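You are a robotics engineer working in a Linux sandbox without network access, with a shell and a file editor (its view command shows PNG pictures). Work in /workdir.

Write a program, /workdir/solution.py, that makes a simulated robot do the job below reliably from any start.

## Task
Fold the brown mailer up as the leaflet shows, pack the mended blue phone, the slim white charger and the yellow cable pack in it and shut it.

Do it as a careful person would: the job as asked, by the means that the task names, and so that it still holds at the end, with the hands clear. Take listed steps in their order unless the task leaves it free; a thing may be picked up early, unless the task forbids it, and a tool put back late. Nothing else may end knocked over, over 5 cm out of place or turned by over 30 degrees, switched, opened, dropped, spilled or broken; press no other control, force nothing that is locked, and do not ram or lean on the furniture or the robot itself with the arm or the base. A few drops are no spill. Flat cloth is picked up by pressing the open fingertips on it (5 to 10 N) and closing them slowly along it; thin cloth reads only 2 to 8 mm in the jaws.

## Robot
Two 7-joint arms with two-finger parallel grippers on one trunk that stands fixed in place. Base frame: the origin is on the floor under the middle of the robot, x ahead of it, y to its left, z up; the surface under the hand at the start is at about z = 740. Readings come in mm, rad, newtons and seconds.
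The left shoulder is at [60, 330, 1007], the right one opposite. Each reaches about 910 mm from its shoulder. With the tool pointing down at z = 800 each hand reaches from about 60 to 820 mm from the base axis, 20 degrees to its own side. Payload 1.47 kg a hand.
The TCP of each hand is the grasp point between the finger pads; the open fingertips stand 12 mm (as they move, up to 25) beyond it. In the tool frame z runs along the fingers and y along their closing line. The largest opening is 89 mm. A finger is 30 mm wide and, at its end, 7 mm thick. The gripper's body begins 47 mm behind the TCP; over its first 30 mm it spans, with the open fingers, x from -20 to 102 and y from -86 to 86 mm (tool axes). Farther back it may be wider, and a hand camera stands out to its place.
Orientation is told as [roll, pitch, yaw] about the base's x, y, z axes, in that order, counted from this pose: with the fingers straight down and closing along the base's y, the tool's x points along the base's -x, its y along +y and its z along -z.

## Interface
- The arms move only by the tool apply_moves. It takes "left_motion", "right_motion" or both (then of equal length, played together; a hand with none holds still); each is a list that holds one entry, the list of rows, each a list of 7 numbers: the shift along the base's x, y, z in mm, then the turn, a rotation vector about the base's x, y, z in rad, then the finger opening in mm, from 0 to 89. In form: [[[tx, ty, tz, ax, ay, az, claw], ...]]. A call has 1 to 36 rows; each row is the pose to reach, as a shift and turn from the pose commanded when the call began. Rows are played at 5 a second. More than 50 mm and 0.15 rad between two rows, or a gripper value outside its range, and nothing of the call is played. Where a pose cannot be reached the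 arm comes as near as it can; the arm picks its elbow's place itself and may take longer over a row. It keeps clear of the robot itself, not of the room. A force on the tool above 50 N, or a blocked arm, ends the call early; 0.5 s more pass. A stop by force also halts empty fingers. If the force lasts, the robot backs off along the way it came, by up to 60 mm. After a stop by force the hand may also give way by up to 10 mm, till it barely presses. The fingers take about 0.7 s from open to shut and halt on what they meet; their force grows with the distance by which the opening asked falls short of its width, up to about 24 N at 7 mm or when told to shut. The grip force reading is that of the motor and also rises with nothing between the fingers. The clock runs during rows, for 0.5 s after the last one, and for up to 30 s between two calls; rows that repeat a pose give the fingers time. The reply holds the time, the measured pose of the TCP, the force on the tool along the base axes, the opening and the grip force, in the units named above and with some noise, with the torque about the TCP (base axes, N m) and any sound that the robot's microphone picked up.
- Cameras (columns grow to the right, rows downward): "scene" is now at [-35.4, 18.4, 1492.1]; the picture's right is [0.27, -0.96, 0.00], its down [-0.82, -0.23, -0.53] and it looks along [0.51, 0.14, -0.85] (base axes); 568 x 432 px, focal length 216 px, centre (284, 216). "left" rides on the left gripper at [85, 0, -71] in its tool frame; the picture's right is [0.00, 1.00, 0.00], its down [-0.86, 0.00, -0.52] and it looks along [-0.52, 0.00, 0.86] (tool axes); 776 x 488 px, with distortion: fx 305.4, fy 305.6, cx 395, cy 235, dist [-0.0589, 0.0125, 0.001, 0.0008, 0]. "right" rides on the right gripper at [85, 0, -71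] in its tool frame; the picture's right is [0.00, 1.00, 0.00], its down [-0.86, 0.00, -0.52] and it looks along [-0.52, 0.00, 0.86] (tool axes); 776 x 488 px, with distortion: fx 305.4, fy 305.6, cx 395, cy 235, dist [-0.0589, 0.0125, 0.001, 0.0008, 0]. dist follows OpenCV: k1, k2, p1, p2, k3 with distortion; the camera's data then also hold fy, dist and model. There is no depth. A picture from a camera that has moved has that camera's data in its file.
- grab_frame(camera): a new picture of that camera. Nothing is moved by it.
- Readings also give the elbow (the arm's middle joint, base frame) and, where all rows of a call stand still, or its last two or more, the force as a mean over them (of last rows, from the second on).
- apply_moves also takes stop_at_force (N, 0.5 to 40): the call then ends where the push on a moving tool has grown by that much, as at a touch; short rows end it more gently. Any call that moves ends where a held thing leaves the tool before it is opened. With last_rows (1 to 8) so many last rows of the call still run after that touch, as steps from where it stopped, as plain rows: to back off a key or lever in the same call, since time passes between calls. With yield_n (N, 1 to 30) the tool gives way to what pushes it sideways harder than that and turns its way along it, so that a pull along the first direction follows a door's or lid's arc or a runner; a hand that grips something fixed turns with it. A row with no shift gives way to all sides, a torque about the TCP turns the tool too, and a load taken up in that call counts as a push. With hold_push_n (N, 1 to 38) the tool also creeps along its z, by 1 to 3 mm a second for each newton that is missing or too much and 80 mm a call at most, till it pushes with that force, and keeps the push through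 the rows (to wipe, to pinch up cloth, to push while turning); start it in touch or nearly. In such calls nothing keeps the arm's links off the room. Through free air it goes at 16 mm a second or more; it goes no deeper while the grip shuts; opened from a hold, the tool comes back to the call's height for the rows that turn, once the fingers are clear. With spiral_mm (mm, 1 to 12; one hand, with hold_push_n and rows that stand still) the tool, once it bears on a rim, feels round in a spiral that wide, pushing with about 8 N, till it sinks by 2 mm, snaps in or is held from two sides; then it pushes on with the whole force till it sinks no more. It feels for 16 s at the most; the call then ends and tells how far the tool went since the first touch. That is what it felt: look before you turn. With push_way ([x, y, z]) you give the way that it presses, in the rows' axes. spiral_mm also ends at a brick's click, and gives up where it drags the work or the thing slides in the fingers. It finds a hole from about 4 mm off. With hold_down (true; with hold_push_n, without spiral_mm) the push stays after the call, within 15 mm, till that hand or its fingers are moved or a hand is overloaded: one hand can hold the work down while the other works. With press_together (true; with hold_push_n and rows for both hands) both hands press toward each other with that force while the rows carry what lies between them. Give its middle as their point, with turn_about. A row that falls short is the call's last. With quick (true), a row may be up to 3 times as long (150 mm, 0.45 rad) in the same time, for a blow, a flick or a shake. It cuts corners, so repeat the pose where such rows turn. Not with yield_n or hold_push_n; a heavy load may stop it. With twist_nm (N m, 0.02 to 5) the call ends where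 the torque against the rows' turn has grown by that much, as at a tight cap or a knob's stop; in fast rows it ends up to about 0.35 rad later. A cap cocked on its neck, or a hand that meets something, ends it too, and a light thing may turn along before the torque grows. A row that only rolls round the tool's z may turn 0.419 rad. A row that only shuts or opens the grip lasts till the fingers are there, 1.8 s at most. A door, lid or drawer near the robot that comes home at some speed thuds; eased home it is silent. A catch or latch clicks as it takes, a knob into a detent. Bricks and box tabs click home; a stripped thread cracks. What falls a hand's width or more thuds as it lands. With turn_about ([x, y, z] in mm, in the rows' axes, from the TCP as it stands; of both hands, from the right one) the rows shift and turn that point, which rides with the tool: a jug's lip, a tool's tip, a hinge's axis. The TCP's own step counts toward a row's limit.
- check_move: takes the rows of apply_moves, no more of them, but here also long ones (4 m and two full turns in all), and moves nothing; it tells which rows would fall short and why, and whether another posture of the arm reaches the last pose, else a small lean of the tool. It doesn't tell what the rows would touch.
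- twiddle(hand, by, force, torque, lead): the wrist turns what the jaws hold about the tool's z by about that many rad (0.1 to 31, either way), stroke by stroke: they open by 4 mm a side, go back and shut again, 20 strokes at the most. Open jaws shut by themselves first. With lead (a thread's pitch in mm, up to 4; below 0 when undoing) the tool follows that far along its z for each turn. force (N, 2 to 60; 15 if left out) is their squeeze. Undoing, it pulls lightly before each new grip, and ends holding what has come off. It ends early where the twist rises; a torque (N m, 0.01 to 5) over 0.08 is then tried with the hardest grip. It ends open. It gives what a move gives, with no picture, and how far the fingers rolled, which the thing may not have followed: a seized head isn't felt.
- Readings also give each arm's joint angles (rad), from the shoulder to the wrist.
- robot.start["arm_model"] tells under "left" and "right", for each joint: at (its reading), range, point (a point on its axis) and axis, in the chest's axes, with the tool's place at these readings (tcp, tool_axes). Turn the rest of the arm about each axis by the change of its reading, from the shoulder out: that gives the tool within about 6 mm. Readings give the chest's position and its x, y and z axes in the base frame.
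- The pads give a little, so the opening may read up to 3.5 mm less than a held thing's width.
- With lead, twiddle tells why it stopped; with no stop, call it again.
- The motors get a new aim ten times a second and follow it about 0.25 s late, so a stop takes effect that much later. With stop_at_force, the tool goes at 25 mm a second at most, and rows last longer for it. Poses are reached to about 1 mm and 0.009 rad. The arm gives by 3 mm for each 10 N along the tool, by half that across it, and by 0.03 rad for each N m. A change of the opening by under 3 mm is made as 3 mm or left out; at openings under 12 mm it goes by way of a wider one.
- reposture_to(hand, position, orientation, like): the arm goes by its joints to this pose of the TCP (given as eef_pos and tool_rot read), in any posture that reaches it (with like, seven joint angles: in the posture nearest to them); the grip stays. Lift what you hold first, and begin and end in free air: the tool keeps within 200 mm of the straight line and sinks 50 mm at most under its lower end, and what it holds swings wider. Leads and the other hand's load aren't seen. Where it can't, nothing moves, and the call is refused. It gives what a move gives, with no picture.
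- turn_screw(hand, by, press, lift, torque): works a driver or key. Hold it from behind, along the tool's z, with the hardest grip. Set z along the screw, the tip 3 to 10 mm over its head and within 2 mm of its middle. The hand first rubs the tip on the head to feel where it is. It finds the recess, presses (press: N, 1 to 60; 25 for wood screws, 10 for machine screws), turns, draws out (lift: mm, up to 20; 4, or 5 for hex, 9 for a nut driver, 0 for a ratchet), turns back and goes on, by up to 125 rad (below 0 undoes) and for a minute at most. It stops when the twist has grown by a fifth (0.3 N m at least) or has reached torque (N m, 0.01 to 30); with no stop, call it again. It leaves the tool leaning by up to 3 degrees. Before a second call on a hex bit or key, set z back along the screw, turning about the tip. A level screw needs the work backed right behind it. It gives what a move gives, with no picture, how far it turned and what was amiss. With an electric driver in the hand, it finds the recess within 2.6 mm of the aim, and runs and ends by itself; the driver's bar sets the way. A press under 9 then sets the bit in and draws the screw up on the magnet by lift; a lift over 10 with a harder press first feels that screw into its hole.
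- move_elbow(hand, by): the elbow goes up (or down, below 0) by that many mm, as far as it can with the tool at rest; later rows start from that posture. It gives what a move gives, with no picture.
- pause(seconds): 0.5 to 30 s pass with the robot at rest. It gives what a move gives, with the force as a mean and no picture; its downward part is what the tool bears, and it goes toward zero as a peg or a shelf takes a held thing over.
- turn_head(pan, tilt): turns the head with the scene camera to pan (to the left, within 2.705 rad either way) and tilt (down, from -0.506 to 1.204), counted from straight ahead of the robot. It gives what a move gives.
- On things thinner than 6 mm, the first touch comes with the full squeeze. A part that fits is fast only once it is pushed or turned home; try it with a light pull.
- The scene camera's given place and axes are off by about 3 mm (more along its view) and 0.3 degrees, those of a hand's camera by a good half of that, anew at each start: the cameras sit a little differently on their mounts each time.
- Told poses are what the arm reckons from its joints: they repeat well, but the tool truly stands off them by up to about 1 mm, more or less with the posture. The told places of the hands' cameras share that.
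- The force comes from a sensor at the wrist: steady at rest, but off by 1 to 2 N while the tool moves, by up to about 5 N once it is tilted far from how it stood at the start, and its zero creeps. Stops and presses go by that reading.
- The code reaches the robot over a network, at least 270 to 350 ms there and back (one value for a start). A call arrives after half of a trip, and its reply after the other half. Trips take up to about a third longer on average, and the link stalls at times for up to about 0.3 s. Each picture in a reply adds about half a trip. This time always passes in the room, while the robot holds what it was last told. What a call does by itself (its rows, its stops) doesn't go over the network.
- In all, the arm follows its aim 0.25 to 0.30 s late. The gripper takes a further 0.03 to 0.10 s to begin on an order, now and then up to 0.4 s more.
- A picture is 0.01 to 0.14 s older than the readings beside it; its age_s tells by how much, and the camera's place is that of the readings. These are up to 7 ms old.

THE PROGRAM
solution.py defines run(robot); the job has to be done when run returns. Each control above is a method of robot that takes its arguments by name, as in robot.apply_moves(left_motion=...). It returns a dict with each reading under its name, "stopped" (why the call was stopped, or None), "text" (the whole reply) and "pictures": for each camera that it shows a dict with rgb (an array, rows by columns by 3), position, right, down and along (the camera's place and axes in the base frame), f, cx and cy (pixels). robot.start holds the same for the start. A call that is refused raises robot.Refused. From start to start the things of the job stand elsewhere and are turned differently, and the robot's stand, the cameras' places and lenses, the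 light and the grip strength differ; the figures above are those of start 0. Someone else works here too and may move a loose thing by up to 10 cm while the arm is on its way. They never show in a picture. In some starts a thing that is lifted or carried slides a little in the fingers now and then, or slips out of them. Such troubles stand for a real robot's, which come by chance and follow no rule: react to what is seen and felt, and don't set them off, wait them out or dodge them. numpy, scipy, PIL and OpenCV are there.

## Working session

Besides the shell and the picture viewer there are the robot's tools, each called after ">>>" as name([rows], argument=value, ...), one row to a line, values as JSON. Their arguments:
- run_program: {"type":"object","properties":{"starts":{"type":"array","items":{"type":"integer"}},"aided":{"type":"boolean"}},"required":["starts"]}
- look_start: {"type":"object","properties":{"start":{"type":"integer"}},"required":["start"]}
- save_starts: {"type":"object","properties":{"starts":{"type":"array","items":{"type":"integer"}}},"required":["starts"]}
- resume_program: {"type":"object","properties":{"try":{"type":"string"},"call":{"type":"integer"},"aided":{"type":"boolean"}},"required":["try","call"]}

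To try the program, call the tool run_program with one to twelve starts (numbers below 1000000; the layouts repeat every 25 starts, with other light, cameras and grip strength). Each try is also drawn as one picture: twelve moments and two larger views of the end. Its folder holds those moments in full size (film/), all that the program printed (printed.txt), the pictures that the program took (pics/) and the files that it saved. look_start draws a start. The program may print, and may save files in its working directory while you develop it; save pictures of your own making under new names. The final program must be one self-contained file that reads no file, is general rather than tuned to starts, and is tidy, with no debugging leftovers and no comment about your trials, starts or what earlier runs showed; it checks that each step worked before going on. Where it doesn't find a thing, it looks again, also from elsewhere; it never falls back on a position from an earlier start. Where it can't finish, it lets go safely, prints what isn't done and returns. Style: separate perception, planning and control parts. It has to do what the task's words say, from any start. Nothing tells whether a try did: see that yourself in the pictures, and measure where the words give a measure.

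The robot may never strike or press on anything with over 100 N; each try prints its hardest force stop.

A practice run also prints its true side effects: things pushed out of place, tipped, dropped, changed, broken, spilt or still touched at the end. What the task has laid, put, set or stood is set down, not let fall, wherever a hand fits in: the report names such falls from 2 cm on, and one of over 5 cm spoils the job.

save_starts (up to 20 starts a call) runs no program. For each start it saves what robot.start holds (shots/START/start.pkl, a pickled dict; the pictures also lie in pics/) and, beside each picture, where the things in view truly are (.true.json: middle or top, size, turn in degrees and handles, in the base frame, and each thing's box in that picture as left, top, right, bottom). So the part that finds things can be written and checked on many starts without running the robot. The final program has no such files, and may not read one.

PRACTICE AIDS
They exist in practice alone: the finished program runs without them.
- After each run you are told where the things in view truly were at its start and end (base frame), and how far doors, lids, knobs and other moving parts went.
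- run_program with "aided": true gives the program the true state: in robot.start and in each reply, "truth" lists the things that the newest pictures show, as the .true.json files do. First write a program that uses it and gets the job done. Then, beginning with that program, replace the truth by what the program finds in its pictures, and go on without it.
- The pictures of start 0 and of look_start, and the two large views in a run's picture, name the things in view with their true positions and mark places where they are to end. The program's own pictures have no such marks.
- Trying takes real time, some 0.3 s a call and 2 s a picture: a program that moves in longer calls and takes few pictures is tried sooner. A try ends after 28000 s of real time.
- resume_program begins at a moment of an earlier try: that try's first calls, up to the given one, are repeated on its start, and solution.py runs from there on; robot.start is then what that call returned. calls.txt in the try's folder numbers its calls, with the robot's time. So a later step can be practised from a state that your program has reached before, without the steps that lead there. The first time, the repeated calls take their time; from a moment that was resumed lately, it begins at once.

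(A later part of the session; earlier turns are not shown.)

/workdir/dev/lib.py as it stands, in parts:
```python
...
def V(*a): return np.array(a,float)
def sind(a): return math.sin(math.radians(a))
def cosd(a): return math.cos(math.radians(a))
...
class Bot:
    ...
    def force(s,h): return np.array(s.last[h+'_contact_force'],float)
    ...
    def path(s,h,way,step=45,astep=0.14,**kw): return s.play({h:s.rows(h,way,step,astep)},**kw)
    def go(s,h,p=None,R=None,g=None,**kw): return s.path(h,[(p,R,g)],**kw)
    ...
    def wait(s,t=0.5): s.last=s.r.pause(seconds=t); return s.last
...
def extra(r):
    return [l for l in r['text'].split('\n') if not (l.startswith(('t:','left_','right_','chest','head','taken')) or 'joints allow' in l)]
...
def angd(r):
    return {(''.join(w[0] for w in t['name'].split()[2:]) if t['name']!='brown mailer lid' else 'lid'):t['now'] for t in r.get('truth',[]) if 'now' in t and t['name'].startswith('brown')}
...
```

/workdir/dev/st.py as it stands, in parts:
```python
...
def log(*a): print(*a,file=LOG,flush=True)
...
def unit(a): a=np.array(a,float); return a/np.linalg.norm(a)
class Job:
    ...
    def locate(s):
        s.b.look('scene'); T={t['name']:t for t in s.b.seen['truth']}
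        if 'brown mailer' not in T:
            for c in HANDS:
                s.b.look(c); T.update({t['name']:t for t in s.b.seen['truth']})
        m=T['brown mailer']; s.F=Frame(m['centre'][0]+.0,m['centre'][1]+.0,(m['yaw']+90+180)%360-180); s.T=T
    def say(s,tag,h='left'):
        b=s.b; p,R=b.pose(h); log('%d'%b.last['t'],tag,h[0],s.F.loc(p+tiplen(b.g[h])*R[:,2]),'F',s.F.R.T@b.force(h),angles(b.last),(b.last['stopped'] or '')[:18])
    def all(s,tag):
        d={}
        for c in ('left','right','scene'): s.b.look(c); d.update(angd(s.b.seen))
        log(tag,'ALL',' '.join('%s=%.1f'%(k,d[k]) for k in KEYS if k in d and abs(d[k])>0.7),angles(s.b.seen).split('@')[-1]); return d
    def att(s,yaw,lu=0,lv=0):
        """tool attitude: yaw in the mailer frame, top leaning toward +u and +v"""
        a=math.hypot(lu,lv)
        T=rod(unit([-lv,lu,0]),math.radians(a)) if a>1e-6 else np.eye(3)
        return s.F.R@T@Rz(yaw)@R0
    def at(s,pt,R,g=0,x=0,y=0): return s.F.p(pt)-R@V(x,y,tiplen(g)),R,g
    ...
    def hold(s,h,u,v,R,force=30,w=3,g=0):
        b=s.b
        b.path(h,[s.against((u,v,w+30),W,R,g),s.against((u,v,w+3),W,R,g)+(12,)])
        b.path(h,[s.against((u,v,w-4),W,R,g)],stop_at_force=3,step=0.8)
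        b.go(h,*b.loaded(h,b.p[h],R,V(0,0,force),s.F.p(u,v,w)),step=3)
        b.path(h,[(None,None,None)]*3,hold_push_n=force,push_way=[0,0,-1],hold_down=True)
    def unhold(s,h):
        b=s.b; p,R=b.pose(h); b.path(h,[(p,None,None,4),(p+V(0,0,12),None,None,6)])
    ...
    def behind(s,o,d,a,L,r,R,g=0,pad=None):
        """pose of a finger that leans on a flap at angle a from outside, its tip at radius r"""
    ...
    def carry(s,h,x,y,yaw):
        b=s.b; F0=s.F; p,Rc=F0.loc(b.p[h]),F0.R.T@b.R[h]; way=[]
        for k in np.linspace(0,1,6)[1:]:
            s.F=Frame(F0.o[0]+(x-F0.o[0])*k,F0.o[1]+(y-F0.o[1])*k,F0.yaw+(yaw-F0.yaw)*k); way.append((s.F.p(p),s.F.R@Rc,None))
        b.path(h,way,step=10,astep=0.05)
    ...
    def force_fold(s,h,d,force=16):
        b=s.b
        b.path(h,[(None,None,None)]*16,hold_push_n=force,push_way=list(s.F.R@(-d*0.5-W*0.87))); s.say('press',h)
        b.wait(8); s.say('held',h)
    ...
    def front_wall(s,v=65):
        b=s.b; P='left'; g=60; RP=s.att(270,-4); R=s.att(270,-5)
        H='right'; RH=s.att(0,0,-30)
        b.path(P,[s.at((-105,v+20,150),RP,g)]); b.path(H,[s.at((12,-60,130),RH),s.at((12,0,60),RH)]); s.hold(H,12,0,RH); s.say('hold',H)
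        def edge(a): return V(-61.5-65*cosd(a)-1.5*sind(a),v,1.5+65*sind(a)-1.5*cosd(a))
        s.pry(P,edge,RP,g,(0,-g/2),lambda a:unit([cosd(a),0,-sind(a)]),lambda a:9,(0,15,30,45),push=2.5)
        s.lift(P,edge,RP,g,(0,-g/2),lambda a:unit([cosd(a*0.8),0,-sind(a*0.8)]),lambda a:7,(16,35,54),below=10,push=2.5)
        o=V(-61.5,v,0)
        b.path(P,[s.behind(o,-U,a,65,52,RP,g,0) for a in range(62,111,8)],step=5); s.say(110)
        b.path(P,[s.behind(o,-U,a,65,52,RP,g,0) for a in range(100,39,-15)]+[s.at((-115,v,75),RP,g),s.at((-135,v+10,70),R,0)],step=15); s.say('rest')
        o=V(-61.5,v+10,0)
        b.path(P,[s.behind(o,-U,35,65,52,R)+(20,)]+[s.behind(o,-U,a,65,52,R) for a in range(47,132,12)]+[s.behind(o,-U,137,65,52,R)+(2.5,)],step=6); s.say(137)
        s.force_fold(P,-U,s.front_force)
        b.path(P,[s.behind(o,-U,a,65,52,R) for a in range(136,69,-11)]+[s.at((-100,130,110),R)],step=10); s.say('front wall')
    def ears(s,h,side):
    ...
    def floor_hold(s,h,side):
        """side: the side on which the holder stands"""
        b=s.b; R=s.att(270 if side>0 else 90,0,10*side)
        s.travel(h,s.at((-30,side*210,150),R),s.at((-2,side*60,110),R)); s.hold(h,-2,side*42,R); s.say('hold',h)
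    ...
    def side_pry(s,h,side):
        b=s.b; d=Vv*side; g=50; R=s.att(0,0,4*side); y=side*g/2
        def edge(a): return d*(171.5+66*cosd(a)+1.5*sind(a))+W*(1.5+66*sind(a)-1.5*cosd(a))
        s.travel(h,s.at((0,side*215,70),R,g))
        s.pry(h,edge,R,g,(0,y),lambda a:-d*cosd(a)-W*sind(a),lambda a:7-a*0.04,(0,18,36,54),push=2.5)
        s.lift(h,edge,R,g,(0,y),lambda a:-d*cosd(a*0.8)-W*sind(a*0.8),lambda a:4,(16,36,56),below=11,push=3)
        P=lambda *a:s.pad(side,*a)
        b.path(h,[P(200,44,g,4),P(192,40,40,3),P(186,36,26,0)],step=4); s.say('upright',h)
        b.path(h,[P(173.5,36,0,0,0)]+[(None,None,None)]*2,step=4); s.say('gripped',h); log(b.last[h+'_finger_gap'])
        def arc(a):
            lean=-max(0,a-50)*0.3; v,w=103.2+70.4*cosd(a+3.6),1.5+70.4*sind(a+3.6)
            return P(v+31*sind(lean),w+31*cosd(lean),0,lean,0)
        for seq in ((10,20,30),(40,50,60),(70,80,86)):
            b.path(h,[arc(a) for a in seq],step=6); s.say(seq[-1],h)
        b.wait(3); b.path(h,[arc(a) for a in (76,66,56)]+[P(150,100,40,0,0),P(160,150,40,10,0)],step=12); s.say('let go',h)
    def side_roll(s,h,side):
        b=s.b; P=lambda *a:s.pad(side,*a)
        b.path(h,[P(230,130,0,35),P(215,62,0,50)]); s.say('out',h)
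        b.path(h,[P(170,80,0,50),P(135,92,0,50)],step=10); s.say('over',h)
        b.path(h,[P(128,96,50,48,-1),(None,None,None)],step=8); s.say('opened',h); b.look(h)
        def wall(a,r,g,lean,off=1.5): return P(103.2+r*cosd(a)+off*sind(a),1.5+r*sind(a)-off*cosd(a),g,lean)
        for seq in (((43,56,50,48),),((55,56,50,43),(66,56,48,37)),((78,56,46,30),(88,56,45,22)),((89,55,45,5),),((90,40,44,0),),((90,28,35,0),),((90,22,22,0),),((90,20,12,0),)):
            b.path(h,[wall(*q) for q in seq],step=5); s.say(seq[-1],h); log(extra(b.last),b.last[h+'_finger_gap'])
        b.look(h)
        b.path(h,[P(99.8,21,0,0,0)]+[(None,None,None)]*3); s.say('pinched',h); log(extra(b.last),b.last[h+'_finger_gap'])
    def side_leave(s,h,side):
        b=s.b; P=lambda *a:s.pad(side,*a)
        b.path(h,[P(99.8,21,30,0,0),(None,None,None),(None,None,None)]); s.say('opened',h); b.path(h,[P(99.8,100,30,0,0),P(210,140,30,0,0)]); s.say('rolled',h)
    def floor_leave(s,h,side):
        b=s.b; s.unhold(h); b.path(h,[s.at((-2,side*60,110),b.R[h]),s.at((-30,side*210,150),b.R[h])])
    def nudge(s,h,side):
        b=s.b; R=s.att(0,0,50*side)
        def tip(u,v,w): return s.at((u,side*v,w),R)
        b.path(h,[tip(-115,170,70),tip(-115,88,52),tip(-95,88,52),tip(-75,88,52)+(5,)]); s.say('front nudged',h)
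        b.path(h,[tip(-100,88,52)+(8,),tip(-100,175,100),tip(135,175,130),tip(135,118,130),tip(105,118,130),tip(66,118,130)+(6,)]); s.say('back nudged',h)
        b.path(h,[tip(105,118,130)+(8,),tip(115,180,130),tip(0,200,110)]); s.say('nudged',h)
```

```bash
cd /workdir; ./lg 043_start0 33 200 | sed 's/llw=[0-9.]* //; s/lid=0[0-9.]* //' | grep -v '^\[\] '
```

```text
157 free l [-95.2  65.5  54.3] F [-0.4  0.2 -0.1] fw=16.5 bw=84.4 lbe=-12.6 rbe=-12.6 @473,290,741 y12 t0 
162 edge l [-90.2  65.1   8. ] F [-6.8 -0.9  1.6] fw=16.0 bw=84.4 lbe=-12.6 rbe=-12.6 @473,290,741 y11 t0 
164 follow 35 l [-81.6  65.2  27.1] F [-5.4 -0.2  0.4] fw=34.5 bw=84.4 lbe=-12.6 rbe=-12.6 @474,290,741 y11 t0 
167 follow 54 l [-66.8  65.3  43. ] F [-6.4 -0.2  0.8] fw=53.7 bw=84.4 lbe=-12.6 rbe=-12.6 @474,290,741 y11 t0 
170 110 l [-16.5  64.8  53.6] F [-3.9  0.4  2.5] fw=104.3 bw=84.4 lbe=-12.6 rbe=-12.6 @474,290,741 y11 t0 
174 rest l [-135.3   74.8   70.8] F [-0.2  0.6 -0.1] fw=51.5 bw=84.4 lbe=-12.6 rbe=-12.6 @474,290,741 y11 t0 
180 137 l [-31.1  74.5  39.3] F [-1.3  0.5  3.3] fw=132.2 bw=84.4 lbe=-12.6 rbe=-12.6 @474,290,741 y11 t0 
184 press l [-27.9  75.1  35.6] F [-15.   -0.2  22.3] fw=136.4 bw=83.9 lfe=-3.6 rfe=-3.6 lbe=-12.6 rbe=-12.6 @474,290,741 y11 t0 
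193 held l [-27.   75.2  34.8] F [-10.8   0.3  18.3] fw=137.4 bw=83.4 lfe=-5.3 rfe=-5.3 lbe=-12.6 rbe=-12.6 @474,290,741 y11 t0 
198 front wall l [-101.7  130.3  110.2] F [-0.5  0.6 -0.1] fw=81.5 bw=83.3 lfe=-1.0 rfe=-1.0 lbe=-12.6 rbe=-12.6 @474,290,741 y11 t0 
walls ALL fw=81.5 bw=83.3 lfe=-1.0 rfe=-1.0 lbe=-12.6 rbe=-12.6 474,290,741 y11 t0
211 ear l [-31.2  66.8  19.9] F [-0.1  2.1  0.4] fw=75.2 bw=83.3 lfe=156.3 rfe=-1.0 lbe=-12.6 rbe=-12.6 @474,290,741 y11 t0 
216 held l [-31.2  66.9  19.9] F [-0.3  1.3  0.7] fw=75.1 bw=83.3 lfe=156.3 rfe=-1.0 lbe=-12.6 rbe=-12.6 @474,290,741 y11 t0 
219 ear in l [-16.  188.7  38.9] F [-1.   0.9 -0.2] fw=75.1 bw=83.3 lfe=91.0 rfe=-1.0 lbe=-12.6 rbe=-12.6 @474,290,741 y11 t0 
227 ear l [31.  67.5 19.6] F [-1.7  1.5 -0.1] fw=75.1 bw=79.0 lfe=90.9 lbe=149.1 rbe=-12.5 @474,290,741 y11 t0 
232 held l [31.1 67.6 19.6] F [-1.6  1.6  0.2] fw=75.1 bw=78.9 lfe=90.9 lbe=149.1 rbe=-12.5 @474,290,741 y11 t0 
235 ear in l [ 15.3 189.6  39.9] F [-1.2  1.4  0. ] fw=75.1 bw=78.9 lfe=90.9 lbe=87.2 rbe=-12.5 @474,290,741 y11 t0 
253 hold l [-2.5 42.3  4.7] F [-1.5 -0.4 27.8] fw=75.1 bw=78.9 lfe=90.9 rfe=-1.0 lbe=87.2 @474,290,741 y11 t0 
263 ear r [-31.7 -66.8  19.2] F [3.  0.6 0.6] fw=75.9 bw=78.9 lfe=90.9 rfe=153.2 lbe=87.2 rbe=-12.5 @474,290,741 y11 t0 
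268 held r [-31.5 -66.9  19.2] F [2.9 0.9 0.8] fw=75.9 bw=78.9 lfe=90.9 rfe=152.9 lbe=87.2 rbe=-12.5 @474,290,741 y11 t0 
271 ear in r [ -16.4 -189.4   39.7] F [2.8 1.2 0.2] fw=75.9 bw=78.9 lfe=90.9 rfe=88.9 lbe=87.2 rbe=-12.5 @474,290,741 y11 t0 
279 ear r [ 31.1 -67.5  19.2] F [1.8 1.1 0.6] fw=75.9 bw=79.1 lfe=90.9 rfe=88.8 lbe=87.2 rbe=153.2 @474,290,741 y11 t0 
284 held r [ 31.  -67.7  18.9] F [2.2 0.5 0.7] fw=75.9 bw=79.1 lfe=90.9 rfe=88.8 lbe=87.2 rbe=153.0 @474,290,741 y11 t0 
286 ear in r [  15.7 -189.4   38.8] F [2.3 1.3 0.4] fw=75.9 bw=79.1 lfe=90.9 rfe=88.8 lbe=87.2 rbe=89.6 @474,290,741 y11 t0 
289 front nudged r [-75.9 -88.1  51.2] F [0.1 0.6 0. ] fw=92.2 bw=79.1 lfe=90.9 rfe=88.8 lbe=87.2 rbe=89.6 @474,290,741 y11 t0 
295 back nudged r [  67.6 -118.8  129.8] F [4.8 1.2 0.9] fw=81.9 bw=92.2 lfe=90.9 rfe=88.8 lbe=87.2 rbe=89.6 lid=2.2 rlw=7.2 @474,290,741 y11 t0 
298 nudged r [   0.5 -200.4  109.7] F [2.5 1.5 0.1] fw=81.9 bw=88.2 lfe=90.9 lbe=87.2 lid=1.5 rlw=1.5 @474,290,741 y11 t0 
nudged ALL fw=81.9 bw=88.2 lfe=90.9 lbe=87.2 lid=1.5 rlw=1.5 474,290,741 y11 t0
307 table r [   0.1 -222.8    2.3] F [0.4 0.3 0.2] fw=81.9 bw=88.2 lfe=90.9 lbe=87.1 rbe=89.6 lid=1.5 @474,290,741 y11 t0 stopped in row 7 (
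308 pressed r [   0.6 -222.1    2.2] F [-0.6 -0.8  4.2] fw=81.9 bw=88.2 lfe=90.9 lbe=87.1 rbe=89.6 lid=1.5 @474,290,741 y11 t0 
312 edge r [   0.4 -211.8    1.8] F [-1.6 -6.7  2.7] fw=81.8 bw=88.2 lfe=90.9 rfe=88.8 lbe=87.1 rbe=89.5 lid=1.5 @474,290,741 y11 t0 
315 follow 18 r [   0.6 -208.8   19.8] F [-1.5 -7.2  0.9] fw=81.8 bw=88.2 lfe=90.9 rfe=88.8 lbe=87.1 rbe=89.5 rwt=7.6 riw=7.7 lid=1.5 @474,290,741 y11 t0 
317 follow 36 r [   0.7 -199.8   39.8] F [-1.3 -6.1  1.6] fw=81.8 bw=88.2 lfe=90.9 rfe=88.8 lbe=87.1 rbe=89.5 rwt=18.1 riw=16.2 rlw=1.5 @474,290,741 y11 t0 
319 follow 54 r [   0.7 -183.8   56.1] F [-1.3 -4.6  3.4] fw=81.8 bw=88.2 lfe=90.9 rfe=88.8 lbe=87.1 rbe=89.5 rwt=20.9 riw=34.6 rlw=1.5 @474,290,741 y11 t0 
321 free r [   0.1 -206.5   63.5] F [-0.1 -0.1 -0.3] fw=81.8 bw=88.2 lfe=90.9 rfe=88.8 lbe=87.1 rbe=89.5 rwt=4.8 riw=11.7 rlw=1.5 @474,290,741 y11 t0 
326 edge r [   1.2 -209.1    8.6] F [-0.  -3.9  1.2] fw=81.8 bw=88.2 lfe=90.9 rfe=88.8 lbe=87.1 rbe=89.5 rwt=4.6 riw=11.3 lid=1.4 @474,290,741 y11 t0 
328 follow 36 r [   1.1 -199.4   29.9] F [ 0.6 -2.7  0.9] fw=81.8 bw=88.2 lfe=90.9 rfe=88.8 lbe=87.1 rbe=89.5 rwt=13.2 riw=23.4 lid=1.4 @474,290,741 y11 t0 
330 follow 56 r [   1.3 -183.3   47. ] F [-0.2 -2.9  1.4] fw=81.8 bw=88.2 lfe=90.9 rfe=88.8 lbe=87.1 rbe=89.5 rwt=20.7 riw=35.5 rlw=1.4 @474,290,741 y11 t0 
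332 upright r [   0.5 -173.7   35.6] F [-0.6 -1.5  0.8] fw=81.8 bw=88.2 lfe=90.9 rfe=88.8 lbe=87.1 rbe=89.5 row=3.7 rwt=22.2 riw=53.0 rlw=1.4 @474,290,741 y11 t0 
334 gripped r [   0.3 -173.7   36. ] F [ 0.3 -0.7  0.9] fw=81.8 bw=88.2 lfe=90.9 rfe=88.8 lbe=87.1 rbe=89.5 row=5.2 rwt=23.2 riw=61.4 rlw=1.4 @474,290,741 y11 t0 
2.7
337 30 r [  -0.  -160.8   69.3] F [ 1.5  2.5 -3.7] fw=81.8 bw=88.1 lfe=90.9 rfe=88.8 lbe=87.1 rbe=89.5 row=34.9 rwt=14.2 riw=40.5 rlw=1.4 @474,290,741 y11 t0 
339 60 r [  -0.3 -133.2   92.6] F [-0.3  1.5 -7. ] fw=81.8 bw=88.1 lfe=90.9 rfe=88.8 lbe=87.1 rbe=89.5 row=62.9 rwt=7.6 riw=21.9 rlw=1.4 @474,290,742 y11 t0 
342 86 r [  0.4 -98.8 101.7] F [-0.8 -1.9 -6.4] fw=81.8 bw=88.0 lfe=90.9 rfe=89.2 lbe=87.1 rbe=89.5 low=1.5 row=88.3 rwt=3.4 riw=8.3 rlw=1.4 @474,290,743 y11 t1 
348 let go r [   3.3 -135.6   95.9] F [ 0.9 -0.9  0.2] fw=81.8 bw=87.6 lfe=90.8 rfe=88.8 lbe=87.1 rbe=89.5 row=50.9 rwt=9.0 riw=23.7 rlw=1.4 @474,291,741 y11 t0 stopped in row 8 (
351 out r [  -2.4 -212.6   60.9] F [2.3 1.4 0.3] fw=81.8 bw=87.5 lfe=90.8 lbe=87.1 row=42.7 rwt=8.1 riw=23.1 lid=1.4 @474,291,741 y11 t0 
354 over r [  -2.3 -133.4   91. ] F [2.4 0.8 0.5] fw=81.8 bw=87.5 lfe=90.8 rfe=88.8 lbe=87.1 rbe=89.5 row=63.8 rwt=9.5 riw=25.5 rlw=1.4 @474,291,741 y11 t0 
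355 opened r [  -2.7 -143.    76.9] F [2.7 0.9 0.7] fw=81.8 bw=87.5 lfe=90.8 rfe=88.8 lbe=87.1 rbe=89.5 row=67.4 rwt=10.2 riw=27.1 rlw=1.4 @474,291,741 y11 t0 
358 (43, 56, 50, 48) r [  -2.8 -126.7   56.3] F [2.2 0.5 1.6] fw=81.8 bw=87.5 lfe=90.8 rfe=88.8 lbe=87.1 rbe=89.5 row=84.2 rwt=11.2 riw=29.2 rlw=1.4 @474,291,741 y11 t0 
['stops so far: 1, the hardest at 50 N'] 49.6
360 (66, 56, 48, 37) r [  -2.5 -106.4   67.4] F [ 2.2 -0.7  3.3] fw=81.8 bw=87.5 lfe=90.8 rfe=90.1 lbe=87.0 rbe=90.0 row=90.4 rwt=16.9 riw=39.0 rlw=1.4 @474,292,741 y11 t0 
['stops so far: 1, the hardest at 50 N'] 47.3
363 (88, 56, 45, 22) r [ -3.  -83.6  67.2] F [ 1.  -0.8  3.9] fw=81.7 bw=87.5 lfe=90.6 rfe=90.2 lbe=86.9 rbe=90.1 row=90.4 rwt=26.3 riw=54.7 rlw=1.4 @472,303,741 y11 t0 
['stops so far: 1, the hardest at 50 N'] 45.2
364 (89, 55, 45, 5) r [ -2.8 -79.6  61.2] F [1.  0.7 4.7] fw=81.7 bw=87.5 lfe=90.6 rfe=89.9 lbe=86.9 rbe=89.9 row=90.3 rwt=43.7 riw=61.2 rlw=1.4 @472,303,741 y11 t0 
['stops so far: 1, the hardest at 50 N'] 46.1
366 (90, 40, 44, 0) r [ -3.1 -78.3  45.1] F [0.7 2.4 4.6] fw=81.9 bw=87.5 lfe=90.6 rfe=89.0 lbe=86.9 rbe=89.6 row=87.5 rwt=71.5 riw=63.5 rlw=1.4 @472,303,741 y11 t0 
['stops so far: 1, the hardest at 50 N'] 46.8
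368 (90, 28, 35, 0) r [ -3.8 -83.3  31.4] F [-0.3  2.3  2.6] fw=82.2 bw=87.2 lfe=90.6 rfe=89.3 lbe=86.8 rbe=89.5 row=89.0 rwt=69.6 riw=94.5 rlw=1.4 @472,299,741 y12 t0 
['stops so far: 1, the hardest at 50 N'] 37.2
369 (90, 22, 22, 0) r [ -3.1 -91.   24. ] F [-0.5  2.2  1.6] fw=82.3 bw=87.0 lfe=90.6 rfe=89.4 lbe=86.8 rbe=89.5 row=89.4 rwt=68.7 riw=102.7 rlw=1.4 @472,299,741 y11 t0 
['stops so far: 1, the hardest at 50 N'] 21.9
370 (90, 20, 12, 0) r [ -2.8 -96.2  21.7] F [-0.1  3.2  1.7] fw=82.5 bw=86.9 lfe=90.5 rfe=90.1 lbe=86.8 rbe=89.6 row=90.0 rwt=69.1 riw=110.4 rlw=1.4 @473,295,741 y12 t0 
['stops so far: 1, the hardest at 50 N'] 12.8
372 pinched r [ -2.5 -97.5  21.8] F [-0.   2.5  3.1] fw=82.9 bw=86.9 lfe=90.4 rfe=89.6 lbe=86.7 rbe=89.6 row=90.0 rwt=67.9 riw=112.1 rlw=1.4 @473,293,741 y12 t0 
['stops so far: 1, the hardest at 50 N'] 9.2
right side ALL fw=82.9 bw=86.9 lfe=90.4 rfe=89.6 lbe=86.7 row=90.0 rwt=67.9 riw=112.1 rlw=1.4 473,292,742 y12 t0
382 carried r [ -3.1 -99.3  21.6] F [-0.4  1.7  2.3] fw=83.0 bw=86.8 lfe=90.4 rfe=89.7 lbe=86.7 row=90.1 rwt=67.1 riw=112.8 tf=0.8 @480,176,742 y-24 t0 
384 opened r [  -3.7 -100.    20.5] F [-0.1  0.1 -0.1] fw=82.9 bw=86.1 lfe=90.4 rfe=89.3 lbe=86.7 row=88.6 rwt=57.8 riw=98.6 tf=0.8 @475,167,741 y-24 t0 
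386 rolled r [  -0.7 -210.1  139.6] F [-0.1  0.3 -0.5] fw=80.0 bw=80.0 lfe=90.2 rfe=89.1 lbe=86.5 row=87.8 rwt=48.2 riw=91.3 lid=-1.6 tf=0.8 @365,78,833 y-12 t72 
moved ALL fw=80.0 bw=80.0 rfe=89.1 lbe=86.5 low=2.0 liw=0.9 row=87.8 rwt=48.2 riw=91.2 lid=-1.6 rlw=1.3 tf=0.8 365,79,833 y-12 t72
405 hold r [ -3.5 -33.1  66.1] F [-2.8  5.6 28.2] fw=91.5 rfe=90.0 low=-41.4 liw=-1.1 row=90.4 rwt=30.1 lid=1.2 tf=0.8 @257,-48,806 y95 t92 
416 table l [ 15.6 203.   72. ] F [-0.1  0.2  0. ] fw=91.5 bw=91.1 lfe=90.0 rfe=90.0 lbe=86.2 low=-41.4 liw=-1.1 row=90.4 rwt=28.6 lid=1.6 rlw=-1.2 @257,-49,807 y95 t93 
417 pressed l [ 16.  202.5  69.2] F [ 0.2  0.3 -0.2] fw=91.5 bw=91.1 lfe=89.9 rfe=90.0 lbe=86.2 low=-41.4 liw=-1.1 row=90.4 rwt=28.5 lid=1.6 rlw=-1.2 @257,-49,807 y95 t93 
420 edge l [ 15.7 180.3  69.7] F [ 0.   0.1 -0.1] fw=91.5 bw=91.1 lfe=89.9 rfe=90.0 lbe=86.2 low=-41.4 liw=-1.1 row=90.4 rwt=28.0 lid=1.8 rlw=-1.3 @257,-49,807 y95 t93 
```

```bash
cd /workdir; ./lg 043_start21 22 200 | sed 's/llw=[0-9.]* //; s/lid=0[0-9.]* //' | grep -v '^\[\] '; ./lg 043_start0 26 200 | head -8;  ./lg 043_start0 1 200 | head -9
```

```text
103 back wall l [109.8 201.1 170.4] F [-0.   0.1  0.3] bw=87.3 lbe=-12.6 rbe=-12.6 rwt=-0.8 riw=1.1 lid=1.5 @343,337,742 y-25 t0 
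111 grip l [ 72.4   0.5 214.6] F [-0.3 -0.1  0.1] bw=86.1 lbe=-12.6 rbe=-12.6 rwt=-0.8 riw=0.8 @342,338,742 y-25 t0 
115 carried l [ 72.2  -0.  214.1] F [-0.3  0.4  0.2] bw=83.2 lbe=-12.6 rbe=-12.6 lid=1.1 tf=2.3 @469,289,742 y12 t0 
119 squared l [-49.7  38.8 265. ] F [0.  0.  0.2] bw=83.2 lbe=-12.6 rbe=-12.6 lid=1.1 tf=1.4 @470,289,742 y12 t0 
133 hold r [12.  -0.2  3.6] F [-2.1 -1.  29.9] bw=83.2 lbe=-12.6 rbe=-12.6 rwt=-0.8 lid=1.1 @470,289,741 y12 t0 
137 table l [-106.6   65.1    3. ] F [-0.2  0.2  0. ] bw=83.2 lbe=-12.6 rbe=-12.6 rwt=-0.8 lid=1.1 @470,289,741 y12 t0 stopped in row 7 (
138 pressed l [-106.2   64.7    2.2] F [-1.2  1.8  6.6] bw=83.2 lbe=-12.6 rbe=-12.6 rwt=-0.8 lid=1.1 @470,289,741 y12 t0 
143 edge l [-95.   64.7   1.5] F [-8.6 -1.2  7.7] bw=83.2 lbe=-12.6 rbe=-12.6 rwt=-0.8 lid=1.1 @470,289,741 y12 t0 
144 follow 15 l [-96.1  64.5   2.9] F [-0.7  0.5  0.1] fw=0.8 bw=83.2 lbe=-12.6 rbe=-12.6 rwt=-0.8 lid=1.1 @470,289,741 y12 t0 stopped in row 3 (
146 follow 30 l [-92.5  65.6  13.4] F [-11.   -0.1  -1.1] fw=10.8 bw=83.2 lbe=-12.6 rbe=-12.6 rwt=-0.8 lid=1.1 @471,290,741 y11 t0 
149 follow 45 l [-72.4  64.9  28.7] F [-0.   0.3  0.1] bw=83.0 lbe=-12.5 rbe=-12.6 rwt=-0.8 lid=1.1 @472,290,741 y11 t0 
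150 free l [-97.5  64.8  36.3] F [-0.1  0.2  0. ] bw=83.0 lbe=-12.5 rbe=-12.6 rwt=-0.8 lid=1.1 @472,290,741 y11 t0 
155 edge l [-74.5  64.9   5.3] F [-1.8 -0.3  3. ] bw=83.0 lbe=-12.5 rbe=-12.6 rwt=-0.8 lid=1.1 @472,290,741 y11 t0 
140 hold r [12.3  0.1  3.3] F [-0.3 -0.9 30.7] bw=84.4 lbe=-12.6 rbe=-12.6 lid=0.8 llw=1.2 @472,290,741 y12 t0 
144 table l [-107.1   64.5    2.6] F [-0.7  0.1  0. ] bw=84.4 lbe=-12.6 rbe=-12.6 lid=0.8 @472,290,741 y12 t0 stopped in row 7 (
145 pressed l [-106.2   64.6    1.8] F [-2.8  0.9  8.8] bw=84.4 lbe=-12.6 rbe=-12.6 lid=0.8 @472,290,741 y12 t0 
149 edge l [-94.4  65.    1.2] F [-8.5 -0.7  7. ] bw=84.4 lbe=-12.6 rbe=-12.6 lid=0.8 @473,290,741 y12 t0 
151 follow 15 l [-92.5  65.6  15.2] F [-8.3  0.7 -1.7] fw=12.1 bw=84.4 lbe=-12.6 rbe=-12.6 lid=0.8 @473,290,741 y12 t0 
153 follow 30 l [-85.5  66.1  30.4] F [-10.6   0.5   0.3] fw=26.8 bw=84.4 lbe=-12.6 rbe=-12.6 lid=0.8 @473,290,741 y12 t0 
155 follow 45 l [-74.9  65.9  45.2] F [-10.4   0.7   3.5] fw=42.7 bw=84.4 lbe=-12.6 rbe=-12.6 lid=0.8 @473,290,741 y12 t0 
157 free l [-95.2  65.5  54.3] F [-0.4  0.2 -0.1] fw=16.5 bw=84.4 lbe=-12.6 rbe=-12.6 lid=0.8 @473,290,741 y12 t0 
19 hold r [-35.3 -55.2   7.2] F [ 2.   1.5 29.5]  @423,274,741 y-18 t0 
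23 table l [202.3 107.    3.6] F [-1.1 -0.1  0.9]  @423,274,741 y-18 t0 stopped in row 9 (
24 pressed l [202.7 107.1   2.9] F [ 0.  -0.7  3.2]  @423,274,741 y-18 t0 
28 edge l [192.3 104.5   2.5] F [6.  2.4 2. ]  @423,274,741 y-18 t0 
31 follow 12 l [188.3 104.7  36.7] F [5.5 2.2 0.1] bw=7.2 lid=6.2 llw=2.0 @423,274,741 y-17 t0 
34 follow 24 l [176.3 104.6  71.5] F [5.4 2.8 0.4] bw=14.8 lid=13.1 llw=2.9 @423,274,742 y-17 t0 
37 follow 35 l [160.  104.3 100.4] F [4.6 2.7 1.2] bw=24.9 lid=14.5 llw=3.3 @423,274,741 y-17 t0 
39 follow 46 l [139.  104.2 126. ] F [4.3 1.3 2.5] bw=35.8 lid=14.5 llw=3.3 @423,275,741 y-17 t0 
41 free l [160.1 111.1 131.6] F [-0.5 -0.2 -0.3] bw=9.0 lid=-1.8 llw=1.2 @423,274,741 y-17 t0 
```

```bash
cd /workdir; python3 - <<'E'
s=open('dev/st.py').read()
s=s.replace("(b.last['stopped'] or '')[:18])","(b.last['stopped'] or '')[:(18 if 'changed' in (b.last['stopped'] or '') else 200)],*[l for l in extra(b.last) if 'stop' not in l])\n        if '50 N' in (b.last['stopped'] or ''): raise RuntimeError('overload')")
s=s.replace("""        s.force_fold(P,-U,s.front_force)
""","""        s.front_wall2(v)
    def front_wall2(s,v=65):
        b=s.b; P,H='left','right'; R=s.att(270,-5); RH=s.att(0,0,-30); o=V(-61.5,v+10,0)
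        b.path(P,[(None,None,None)]*5,hold_push_n=12,push_way=list(s.F.R@unit([0.3,0,-1]))); s.say('weight',P)
        s.unhold(H); b.go(H,*s.at((12,-25,48),RH)); s.say('holder out',H)
        s.force_fold(P,-U)
        b.path(P,[s.behind(o,-U,a,65,52,R) for a in (142,134,128)],step=3); s.say('eased',P)
        s.hold(H,12,0,RH); s.say('hold',H)
""").replace("for a in range(136,69,-11)]","for a in range(120,69,-10)]")
s=s.replace("P(v+31*sind(lean),w+31*cosd(lean),0,lean,0)","P(v+25.5*sind(lean),w+25.5*cosd(lean),0,lean,0)")
s=s.replace("b.wait(3); b.path(h,[arc(a) for a in (76,66,56)]+[P(150,100,40,0,0),P(160,150,40,10,0)],step=12); s.say('let go',h)","b.wait(3); b.path(h,[arc(a) for a in (76,66,56)]+[(None,None,40),(None,None,None),P(150,150,40,10,0)],step=12); s.say('let go',h)")
s=s.replace("; log(extra(b.last),b.last[h+'_finger_gap'])","; log(b.last[h+'_finger_gap'])").replace("s.say(seq[-1],h); log(b.last[h+'_finger_gap'])","s.say(seq[-1],h)")
s=s.replace("""    def side_leave(s,h,side):""","""        for k in range(3):
            if angd(b.last).get('%swt'%('l' if side>0 else 'r'),0)>84: break
            b.path(h,[(None,None,None)]*6,hold_push_n=15+10*k); s.say('pushed',h)
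    def side_leave(s,h,side):""")
s=s.replace("s.say('opened',h); b.path(h,[P(99.8,100","s.say('opened',h)\n        if b.force(h)[2]<-1.5 or angd(b.last).get('%siw'%('l' if side>0 else 'r'),0)+angd(b.last).get('%swt'%('l' if side>0 else 'r'),0)<170: raise RuntimeError('not latched')\n        b.path(h,[P(99.8,100")
s=s.replace("RP=s.att(270,-4); R=s.att(270,-5)","RP=s.att(270,-6); R=s.att(270,-5)")
open('dev/st.py','w').write(s)
E
cat > dev/x.py <<'E'
def run(robot):
    s=Job(robot); b=s.b; F=s.F; X=480; b.g={'left':0,'right':0}
    s.front_wall2(); s.all('walls')
    s.ears('left',1)
    s.unhold('right'); b.path('right',[s.at((0,-100,120),b.R['right']),s.at((-60,-200,120),b.R['right'])])
    s.floor_hold('left',1); s.locate(); s.ears('right',-1); s.nudge('right',-1); s.all('nudged'); s.locate()
    s.side_pry('right',-1); s.side_roll('right',-1); s.all('right side')
    s.floor_leave('left',1); s.carry('right',X,175,-24); s.say('carried','right'); s.side_leave('right',-1); s.locate(); s.all('moved')
    s.floor_hold('right',-1); s.locate(); s.side_pry('left',1); s.side_roll('left',1); s.side_leave('left',1); s.floor_leave('right',-1); s.all('left side')
E
./mk; sed -n '/def front_wall(/,/def ears/p' dev/st.py; grep -E " 1(7[4-9]|8[0-4])\." runs/043_start0/calls.txt
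```

```text
    def front_wall(s,v=65):
        b=s.b; P='left'; g=60; RP=s.att(270,-6); R=s.att(270,-5)
        H='right'; RH=s.att(0,0,-30)
        b.path(P,[s.at((-105,v+20,150),RP,g)]); b.path(H,[s.at((12,-60,130),RH),s.at((12,0,60),RH)]); s.hold(H,12,0,RH); s.say('hold',H)
        def edge(a): return V(-61.5-65*cosd(a)-1.5*sind(a),v,1.5+65*sind(a)-1.5*cosd(a))
        s.pry(P,edge,RP,g,(0,-g/2),lambda a:unit([cosd(a),0,-sind(a)]),lambda a:9,(0,15,30,45),push=2.5)
        s.lift(P,edge,RP,g,(0,-g/2),lambda a:unit([cosd(a*0.8),0,-sind(a*0.8)]),lambda a:7,(16,35,54),below=10,push=2.5)
        o=V(-61.5,v,0)
        b.path(P,[s.behind(o,-U,a,65,52,RP,g,0) for a in range(62,111,8)],step=5); s.say(110)
        b.path(P,[s.behind(o,-U,a,65,52,RP,g,0) for a in range(100,39,-15)]+[s.at((-115,v,75),RP,g),s.at((-135,v+10,70),R,0)],step=15); s.say('rest')
        o=V(-61.5,v+10,0)
        b.path(P,[s.behind(o,-U,35,65,52,R)+(20,)]+[s.behind(o,-U,a,65,52,R) for a in range(47,132,12)]+[s.behind(o,-U,137,65,52,R)+(2.5,)],step=6); s.say(137)
        s.front_wall2(v)
    def front_wall2(s,v=65):
        b=s.b; P,H='left','right'; R=s.att(270,-5); RH=s.att(0,0,-30); o=V(-61.5,v+10,0)
        b.path(P,[(None,None,None)]*5,hold_push_n=12,push_way=list(s.F.R@unit([0.3,0,-1]))); s.say('weight',P)
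        s.unhold(H); b.go(H,*s.at((12,-25,48),RH)); s.say('holder out',H)
        s.force_fold(P,-U)
        b.path(P,[s.behind(o,-U,a,65,52,R) for a in (142,134,128)],step=3); s.say('eased',P)
        s.hold(H,12,0,RH); s.say('hold',H)
        b.path(P,[s.behind(o,-U,a,65,52,R) for a in range(120,69,-10)]+[s.at((-100,130,110),R)],step=10); s.say('front wall')
    def ears(s,h,side):
64 174.2 s apply_moves
65 180.6 s apply_moves
66 184.7 s apply_moves
```

```bash
cd /workdir; sed -i 's/for a in (142,134,128)\]/for a in (142,134,127)]/; s/        s.hold(H,12,0,RH); s.say(.hold.,H)$/        s.hold(H,16,0,RH); s.say("hold",H)/' dev/st.py; ./mk; grep -n "s.hold(H,1" dev/st.py | cut -c1-120
```

```text
141:        b.path(P,[s.at((-105,v+20,150),RP,g)]); b.path(H,[s.at((12,-60,130),RH),s.at((12,0,60),RH)]); s.hold(H,12,0,
157:        s.hold(H,16,0,RH); s.say("hold",H)
```

>>> resume_program(try="043_start0", call=65, aided=true)

```text
start 0: the program crashed; ended at 407 s after 89 calls; force stops 1, the hardest at 50 N; side effects: mailer right side is still touched; mailer right inner is still touched; picture: runs/044_start0/film.png
truly, at the start (base frame, mm): brown mailer middle [423.0, 274.0, 741.0], turned -108.0 degrees; mended blue phone middle [585.0, -119.0, 754.0], turned 172.0 degrees; brown mailer inside top [427.0, 273.0, 743.0], turned -108.0 degrees; slim white charger middle [491.0, -106.0, 754.0], turned 172.0 degrees; yellow cable pack middle [406.0, -95.0, 754.0], turned 82.0 degrees; small job board middle [486.0, -106.0, 759.0], turned 82.0 degrees; brown mailer back wall middle [513.0, 246.0, 741.0], turned to -0.0 degrees (shut 90.0, open 0.0); brown mailer lid middle [601.0, 218.0, 741.0], turned to -0.0 degrees (shut 90.0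, open 0.0); brown mailer right back ear middle [474.0, 125.0, 741.0], turned to 0.0 degrees (shut 90.0, open 0.0); brown mailer left back ear middle [550.0, 368.0, 741.0], turned to 0.0 degrees (shut 90.0, open 0.0); brown mailer right outer wall middle [383.0, 144.0, 741.0], turned to 0.0 degrees (shut 90.0, open 0.0); brown mailer left outer wall middle [464.0, 404.0, 741.0], turned to 0.0 degrees (shut 90.0, open 0.0); brown mailer front wall middle [334.0, 302.0, 741.0], turned to 0.0 degrees (shut 90.0, open 0.0); brown mailer right inner wall middle [361.0, 77.0, 741.0], turned to 0.0 degrees (shut 90.0, open 0.0); brown mailer right lid wing middle [567.0, 107.0, 741.0], turned to 0.0 degrees (shut 90.0, open 0.0); brown mailer left lid wing middle [637.0, 329.0, 741.0], turned to 0.0 degrees (shut 90.0, open 0.0)
truly, at the end (base frame, mm): brown mailer middle [488.0, 184.0, 741.0], turned -113.0 degrees; mended blue phone middle [585.0, -119.0, 754.0], turned 172.0 degrees; brown mailer inside top [492.0, 182.0, 743.0], turned -113.0 degrees; slim white charger middle [491.0, -106.0, 754.0], turned 172.0 degrees; yellow cable pack middle [406.0, -95.0, 754.0], turned 82.0 degrees; brown mailer right wall top middle [448.0, 89.0, 810.0], turned to 11.8 degrees (shut 90.0, open 0.0); brown mailer right inner wall middle [460.0, 117.0, 800.0], turned to 101.4 degrees (shut 90.0, open 0.0); brown mailer right outer wall middle [448.0, 88.0, 774.0], turned to 90.1 degrees (shut 90.0, open 0.0); brown mailer right back ear middle [486.0, 76.0, 777.0], turned to 89.7 degrees (shut 90.0, open 0.0); brown mailer right front ear middle [404.0, 111.0, 781.0], turned to 90.5 degrees (shut 90.0, open 0.0); brown mailer right lid wing middle [518.0, 45.0, 866.0], turned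 to 6.5 degrees (shut 90.0, open 0.0); brown mailer back wall middle [550.0, 157.0, 774.0], turned to 80.1 degrees (shut 90.0, open 0.0); brown mailer front wall middle [419.0, 213.0, 771.0], turned to 65.3 degrees (shut 90.0, open 0.0); brown mailer lid middle [565.0, 151.0, 864.0], turned to -0.9 degrees (shut 90.0, open 0.0); brown mailer tuck flap middle [580.0, 145.0, 952.0], turned to 0.9 degrees (shut 90.0, open 0.0); small job board middle [486.0, -106.0, 759.0], turned 82.0 degrees
truly, parts that move: brown mailer back wall turns from 90 (shut) to 0 (open) degrees: -0 at the start, -0 to 147.9 on the way, 80.1 at the end; brown mailer lid turns from 90 (shut) to 0 (open) degrees: -0 at the start, -1.8 to 14.5 on the way, -0.9 at the end; brown mailer right back ear turns from 90 (shut) to 0 (open) degrees: 0 at the start, -27.8 to 150.8 on the way, 89.7 at the end; brown mailer left back ear turns from 90 (shut) to 0 (open) degrees: 0 at the start, -27.8 to 0 on the way, -12.4 at the end; brown mailer right outer wall turns from 90 (shut) to 0 (open) degrees: 0 at the start, -0.1 to 92.7 on the way, 90.1 at the end; brown mailer left outer wall turns from 90 (shut) to 0 (open) degrees: 0 at the start, 0 to 1.2 on the way, 0.8 at the end; brown mailer front wall turns from 90 (shut) to 0 (open) degrees: 0 at the start, 0 to 146.2 on the way, 65.3 at the end; brown mailer right inner wall turns from 90 (shut) to 0 (open) degrees: 0 at the start, 0 to 104.4 on the way, 101.4 at the end
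!! 270.9 ol passed its limit at 50 N (the readings are from after the stop); the commanded pose is now the measured one
!! 359.9 of reach, approached as far as the arm can: row 5 (row 5: the arm is stretched; short by 5.0 mm and 0.017 rad)
!! 364.8 of reach, approached as far as the arm can: row 1 (row 1: the arm is stretched; short by 5.0 mm and 0.017 rad)
Traceback (most recent call last):
  File "solution.py", line 367, in run
    s.floor_leave('left',1); s.carry('right',X,175,-24); s.say('carried','right'); s.side_leave('right',-1); s.locate(); s.all('moved')
                                                                                   ~~~~~~~~~~~~^^^^^^^^^^^^
  File "solution.py", line 350, in side_leave
    if b.force(h)[2]<-1.5 or angd(b.last).get('%siw'%('l' if side>0 else 'r'),0)+angd(b.last).get('%swt'%('l' if side>0 else 'r'),0)<170: raise RuntimeError('not latched')
                                                                                                                                          ^^^^^^^^^^^^^^^^^^^^^^^^^^^^^^^^^
RuntimeError: not latched
```

```bash
cd /workdir; ./lg 044 1 230 | sed 's/[lr]lw=[0-9.]* //g; s/lid=[01][0-9.]* //' | grep -vE '^[0-9]* (ear|held|follow|table|pressed|edge) '
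```

```text
183 weight l [-33.3  74.9  37.1] F [-5.1  0.5 10.4] fw=134.1 bw=84.4 lbe=-12.6 rbe=-12.6 @474,290,741 y11 t0 
188 holder out r [ 10.8 -24.8  46.9] F [1.5 0.6 0.2] fw=136.6 bw=83.7 lfe=-3.0 rfe=-3.0 lbe=-12.6 rbe=-12.6 @474,290,741 y11 t0 
192 press l [-27.5  75.1  28.9] F [-5.  -0.1 12.7] fw=144.8 bw=83.7 lfe=-17.6 rfe=-17.6 lbe=-12.6 rbe=-12.6 @474,290,741 y11 t0 
204 eased l [-39.2  75.2  43.4] F [-1.2  0.5  1.3] fw=120.0 bw=82.6 lfe=-10.1 rfe=-10.1 lbe=-12.6 rbe=-12.6 @480,291,741 y10 t0 
214 hold r [16.8 -0.1  3.3] F [ 1.4  0.1 30.3] fw=93.4 bw=81.7 lfe=-10.1 rfe=-10.1 lbe=-12.6 rbe=-12.6 @499,292,741 y5 t0 
219 front wall l [-102.2  130.3  110.2] F [-0.6  0.3 -0.2] fw=87.1 bw=81.7 lfe=-10.0 rfe=-10.1 lbe=-12.6 rbe=-12.6 @499,292,741 y5 t0 
walls ALL fw=87.1 bw=81.7 lfe=-10.0 rfe=-10.1 lbe=-12.6 rbe=-12.6 499,292,741 y5 t0
272 hold l [-6.8 43.7  4.7] F [-12.2   0.1  32.3] fw=65.5 bw=80.5 lfe=5.5 rfe=-10.0 lbe=-12.5 @509,284,742 y-1 t0 
309 front nudged r [-79.2 -86.7  51.1] F [-1.4  3.2 -1.9] fw=65.2 bw=79.0 lfe=5.5 rfe=86.9 lbe=-12.5 rbe=88.0 @524,292,742 y6 t0 
314 back nudged r [  67.7 -118.5  131.1] F [5.6 1.6 0.6] fw=67.0 bw=92.2 lfe=5.5 rfe=86.9 lbe=-12.5 rbe=88.0 low=1.2 lid=9.2 @524,292,745 y6 t3 
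317 nudged r [   0.7 -200.8  110.2] F [2.7 2.6 0. ] fw=63.4 bw=87.8 lfe=5.5 rfe=86.9 lbe=-12.5 low=1.0 @524,292,742 y6 t0 
nudged ALL fw=63.4 bw=87.8 lfe=5.5 rfe=86.9 lbe=-12.5 low=1.0 524,292,742 y6 t0
340 free r [  -0.2 -204.8   63.4] F [ 0.2  0.3 -0.1] fw=63.4 bw=87.7 lfe=5.6 rfe=86.8 rbe=88.0 low=0.9 rwt=6.1 riw=9.8 @524,293,742 y6 t0 
351 upright r [   0.1 -173.6   36.1] F [-0.2 -1.5  0.9] fw=63.4 bw=87.6 lfe=5.6 rfe=86.8 rbe=88.0 low=0.9 row=4.4 rwt=28.3 riw=45.0 @524,293,741 y6 t0 
352 gripped r [  -0.2 -173.2   36.5] F [0.8 1.  0.5] fw=63.4 bw=87.6 lfe=5.6 rfe=86.8 rbe=88.0 low=0.9 row=4.9 rwt=30.6 riw=53.6 @523,293,742 y6 t0 
3.2
355 30 r [   0.1 -161.9   65.9] F [-1.8 -2.4  0.4] fw=63.4 bw=87.6 lfe=5.6 rfe=86.8 rbe=88.0 low=0.9 row=31.0 rwt=22.1 riw=36.7 @524,293,741 y6 t0 
358 60 r [   0.3 -133.6   90.7] F [ 0.8 -1.8  0.3] fw=63.3 bw=80.5 lfe=5.6 rfe=86.8 rbe=88.0 low=0.9 row=61.5 rwt=12.1 riw=19.6 @524,293,742 y6 t0 
359 86 r [  -0.9 -117.8   96.6] F [ 2.  -1.9  1.5] fw=63.7 bw=80.5 lfe=5.6 rfe=86.8 rbe=87.9 low=0.9 row=73.7 rwt=9.6 riw=14.0 @523,293,742 y6 t0  right hand out of reach, approached as far as the arm can: row 5 (row 5: th
364 let go r [  -1.1 -117.7   96.9] F [ 2.  -1.8  1.1] fw=63.7 bw=80.5 lfe=5.6 rfe=86.8 rbe=87.9 low=0.9 row=73.7 rwt=9.6 riw=14.0 @523,293,742 y6 t0  right hand out of reach, approached as far as the arm can: row 1 (row 1
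367 out r [  -1.1 -213.1   60.6] F [ 2.2  1.8 -0.4] fw=63.5 bw=80.5 lfe=5.6 rfe=86.8 lbe=-12.4 rbe=87.9 low=0.8 row=39.2 rwt=13.5 riw=26.0 @523,293,742 y6 t0 
370 over r [  -0.5 -133.3   90.7] F [2.3 1.1 0.5] fw=63.5 bw=80.5 lfe=5.6 rfe=86.8 rbe=87.9 low=0.8 row=60.3 rwt=15.2 riw=28.3 @523,293,741 y6 t0 
371 opened r [  -0.6 -143.2   76.1] F [2.5 1.1 0.8] fw=63.5 bw=80.5 lfe=5.6 rfe=86.8 rbe=87.9 low=0.8 row=62.5 rwt=16.6 riw=30.9 @523,293,742 y6 t0 
374 (43, 56, 50, 48) r [  -0.2 -126.6   57.6] F [3.1 1.  3.7] fw=63.5 bw=80.5 lfe=5.6 rfe=86.8 rbe=87.9 low=0.8 row=61.6 rwt=32.9 riw=60.4 @523,293,741 y6 t0 
376 (66, 56, 48, 37) r [  -0.1 -106.6   65.8] F [2.2 0.6 1.9] fw=63.5 bw=80.5 lfe=5.6 rfe=86.8 rbe=87.9 low=0.8 row=79.8 rwt=28.8 riw=53.6 @523,293,741 y6 t0 
378 (88, 56, 45, 22) r [ -0.6 -83.8  65.2] F [0.6 0.1 2.6] fw=63.5 bw=80.3 lfe=5.6 rfe=98.8 rbe=104.5 low=0.8 row=92.5 rwt=30.4 riw=55.5 lid=-0.9 @523,293,741 y6 t0 
380 (89, 55, 45, 5) r [  0.8 -80.6  61.1] F [-0.2  0.3  4.7] fw=63.5 bw=80.3 lfe=5.6 rfe=98.5 rbe=106.5 low=0.8 row=92.7 rwt=27.3 riw=74.3 lid=-0.9 @523,293,741 y6 t0 
382 (90, 40, 44, 0) r [  0.6 -79.   54.8] F [-4.8 -1.9 17.4] fw=63.4 bw=80.3 lfe=5.6 rfe=95.6 rbe=103.9 low=0.8 row=92.4 rwt=14.0 riw=96.1 lid=-0.9 @523,293,741 y6 t0 
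383 (90, 28, 35, 0) r [  0.8 -79.9  54.3] F [-9.4 -3.5 31.3] fw=63.6 bw=80.2 lfe=5.6 rfe=95.0 rbe=103.3 low=0.8 row=92.3 rwt=10.6 riw=100.9 lid=-0.9 @523,293,741 y6 t0 
385 (90, 22, 22, 0) r [  1.  -80.3  53.8] F [-7.8  4.1 35.5] fw=63.6 bw=80.2 lfe=5.6 rfe=94.0 rbe=100.4 low=0.8 row=91.9 rwt=10.0 riw=101.6 lid=-0.9 @523,293,741 y6 t0 
386 (90, 20, 12, 0) r [  0.8 -82.6  53.9] F [-5.8  7.9 36.4] fw=63.6 bw=80.2 lfe=5.6 rfe=89.9 rbe=89.6 low=0.8 row=90.0 rwt=10.3 riw=103.2 lid=-0.9 @523,293,741 y6 t0 
388 pinched r [  0.9 -82.6  54.2] F [-5.3  8.7 37. ] fw=63.8 bw=80.2 lfe=5.6 rfe=89.9 rbe=89.6 low=0.8 row=90.0 rwt=10.6 riw=103.0 lid=-0.9 @523,293,741 y6 t0 
45.2
390 pushed r [  0.8 -86.3  58.5] F [-0.2 10.4 16.8] fw=63.9 bw=80.2 lfe=5.6 rfe=89.7 rbe=89.6 low=0.8 row=89.9 rwt=10.2 riw=103.1 lid=-0.9 @523,293,741 y6 t0 
392 pushed r [  0.9 -86.4  58.5] F [-3.8  6.9 26.1] fw=64.0 bw=80.2 lfe=5.6 rfe=89.8 rbe=89.6 low=0.8 row=90.0 rwt=9.8 riw=103.6 lid=-0.9 @523,293,741 y6 t0 
394 pushed r [  0.9 -86.3  58.5] F [-5.9  4.4 34.4] fw=64.2 bw=80.2 lfe=5.6 rfe=89.9 rbe=89.6 low=0.8 row=90.0 rwt=9.6 riw=103.7 lid=-0.9 @523,293,741 y6 t0 
right side ALL fw=64.2 bw=80.2 lfe=5.6 rfe=89.9 rbe=89.6 low=0.8 row=90.0 rwt=9.6 riw=103.7 lid=-0.9 523,293,741 y6 t0
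405 carried r [  6.6 -76.2  57.7] F [ 4.3 14.2 36.4] fw=65.0 bw=80.2 rfe=89.5 rbe=89.5 row=89.8 rwt=10.8 riw=104.1 lid=-0.9 tf=0.9 @488,184,741 y-23 t0 
407 opened r [  7.1 -76.3  58.1] F [0.2 0.3 3.2] fw=65.3 bw=80.1 rfe=90.4 rbe=89.7 row=90.1 rwt=11.8 riw=101.3 lid=-0.9 tf=0.9 @488,184,741 y-23 t0 stopped in row 3 (right hand): the arm was blocked; the commanded pose is 
```

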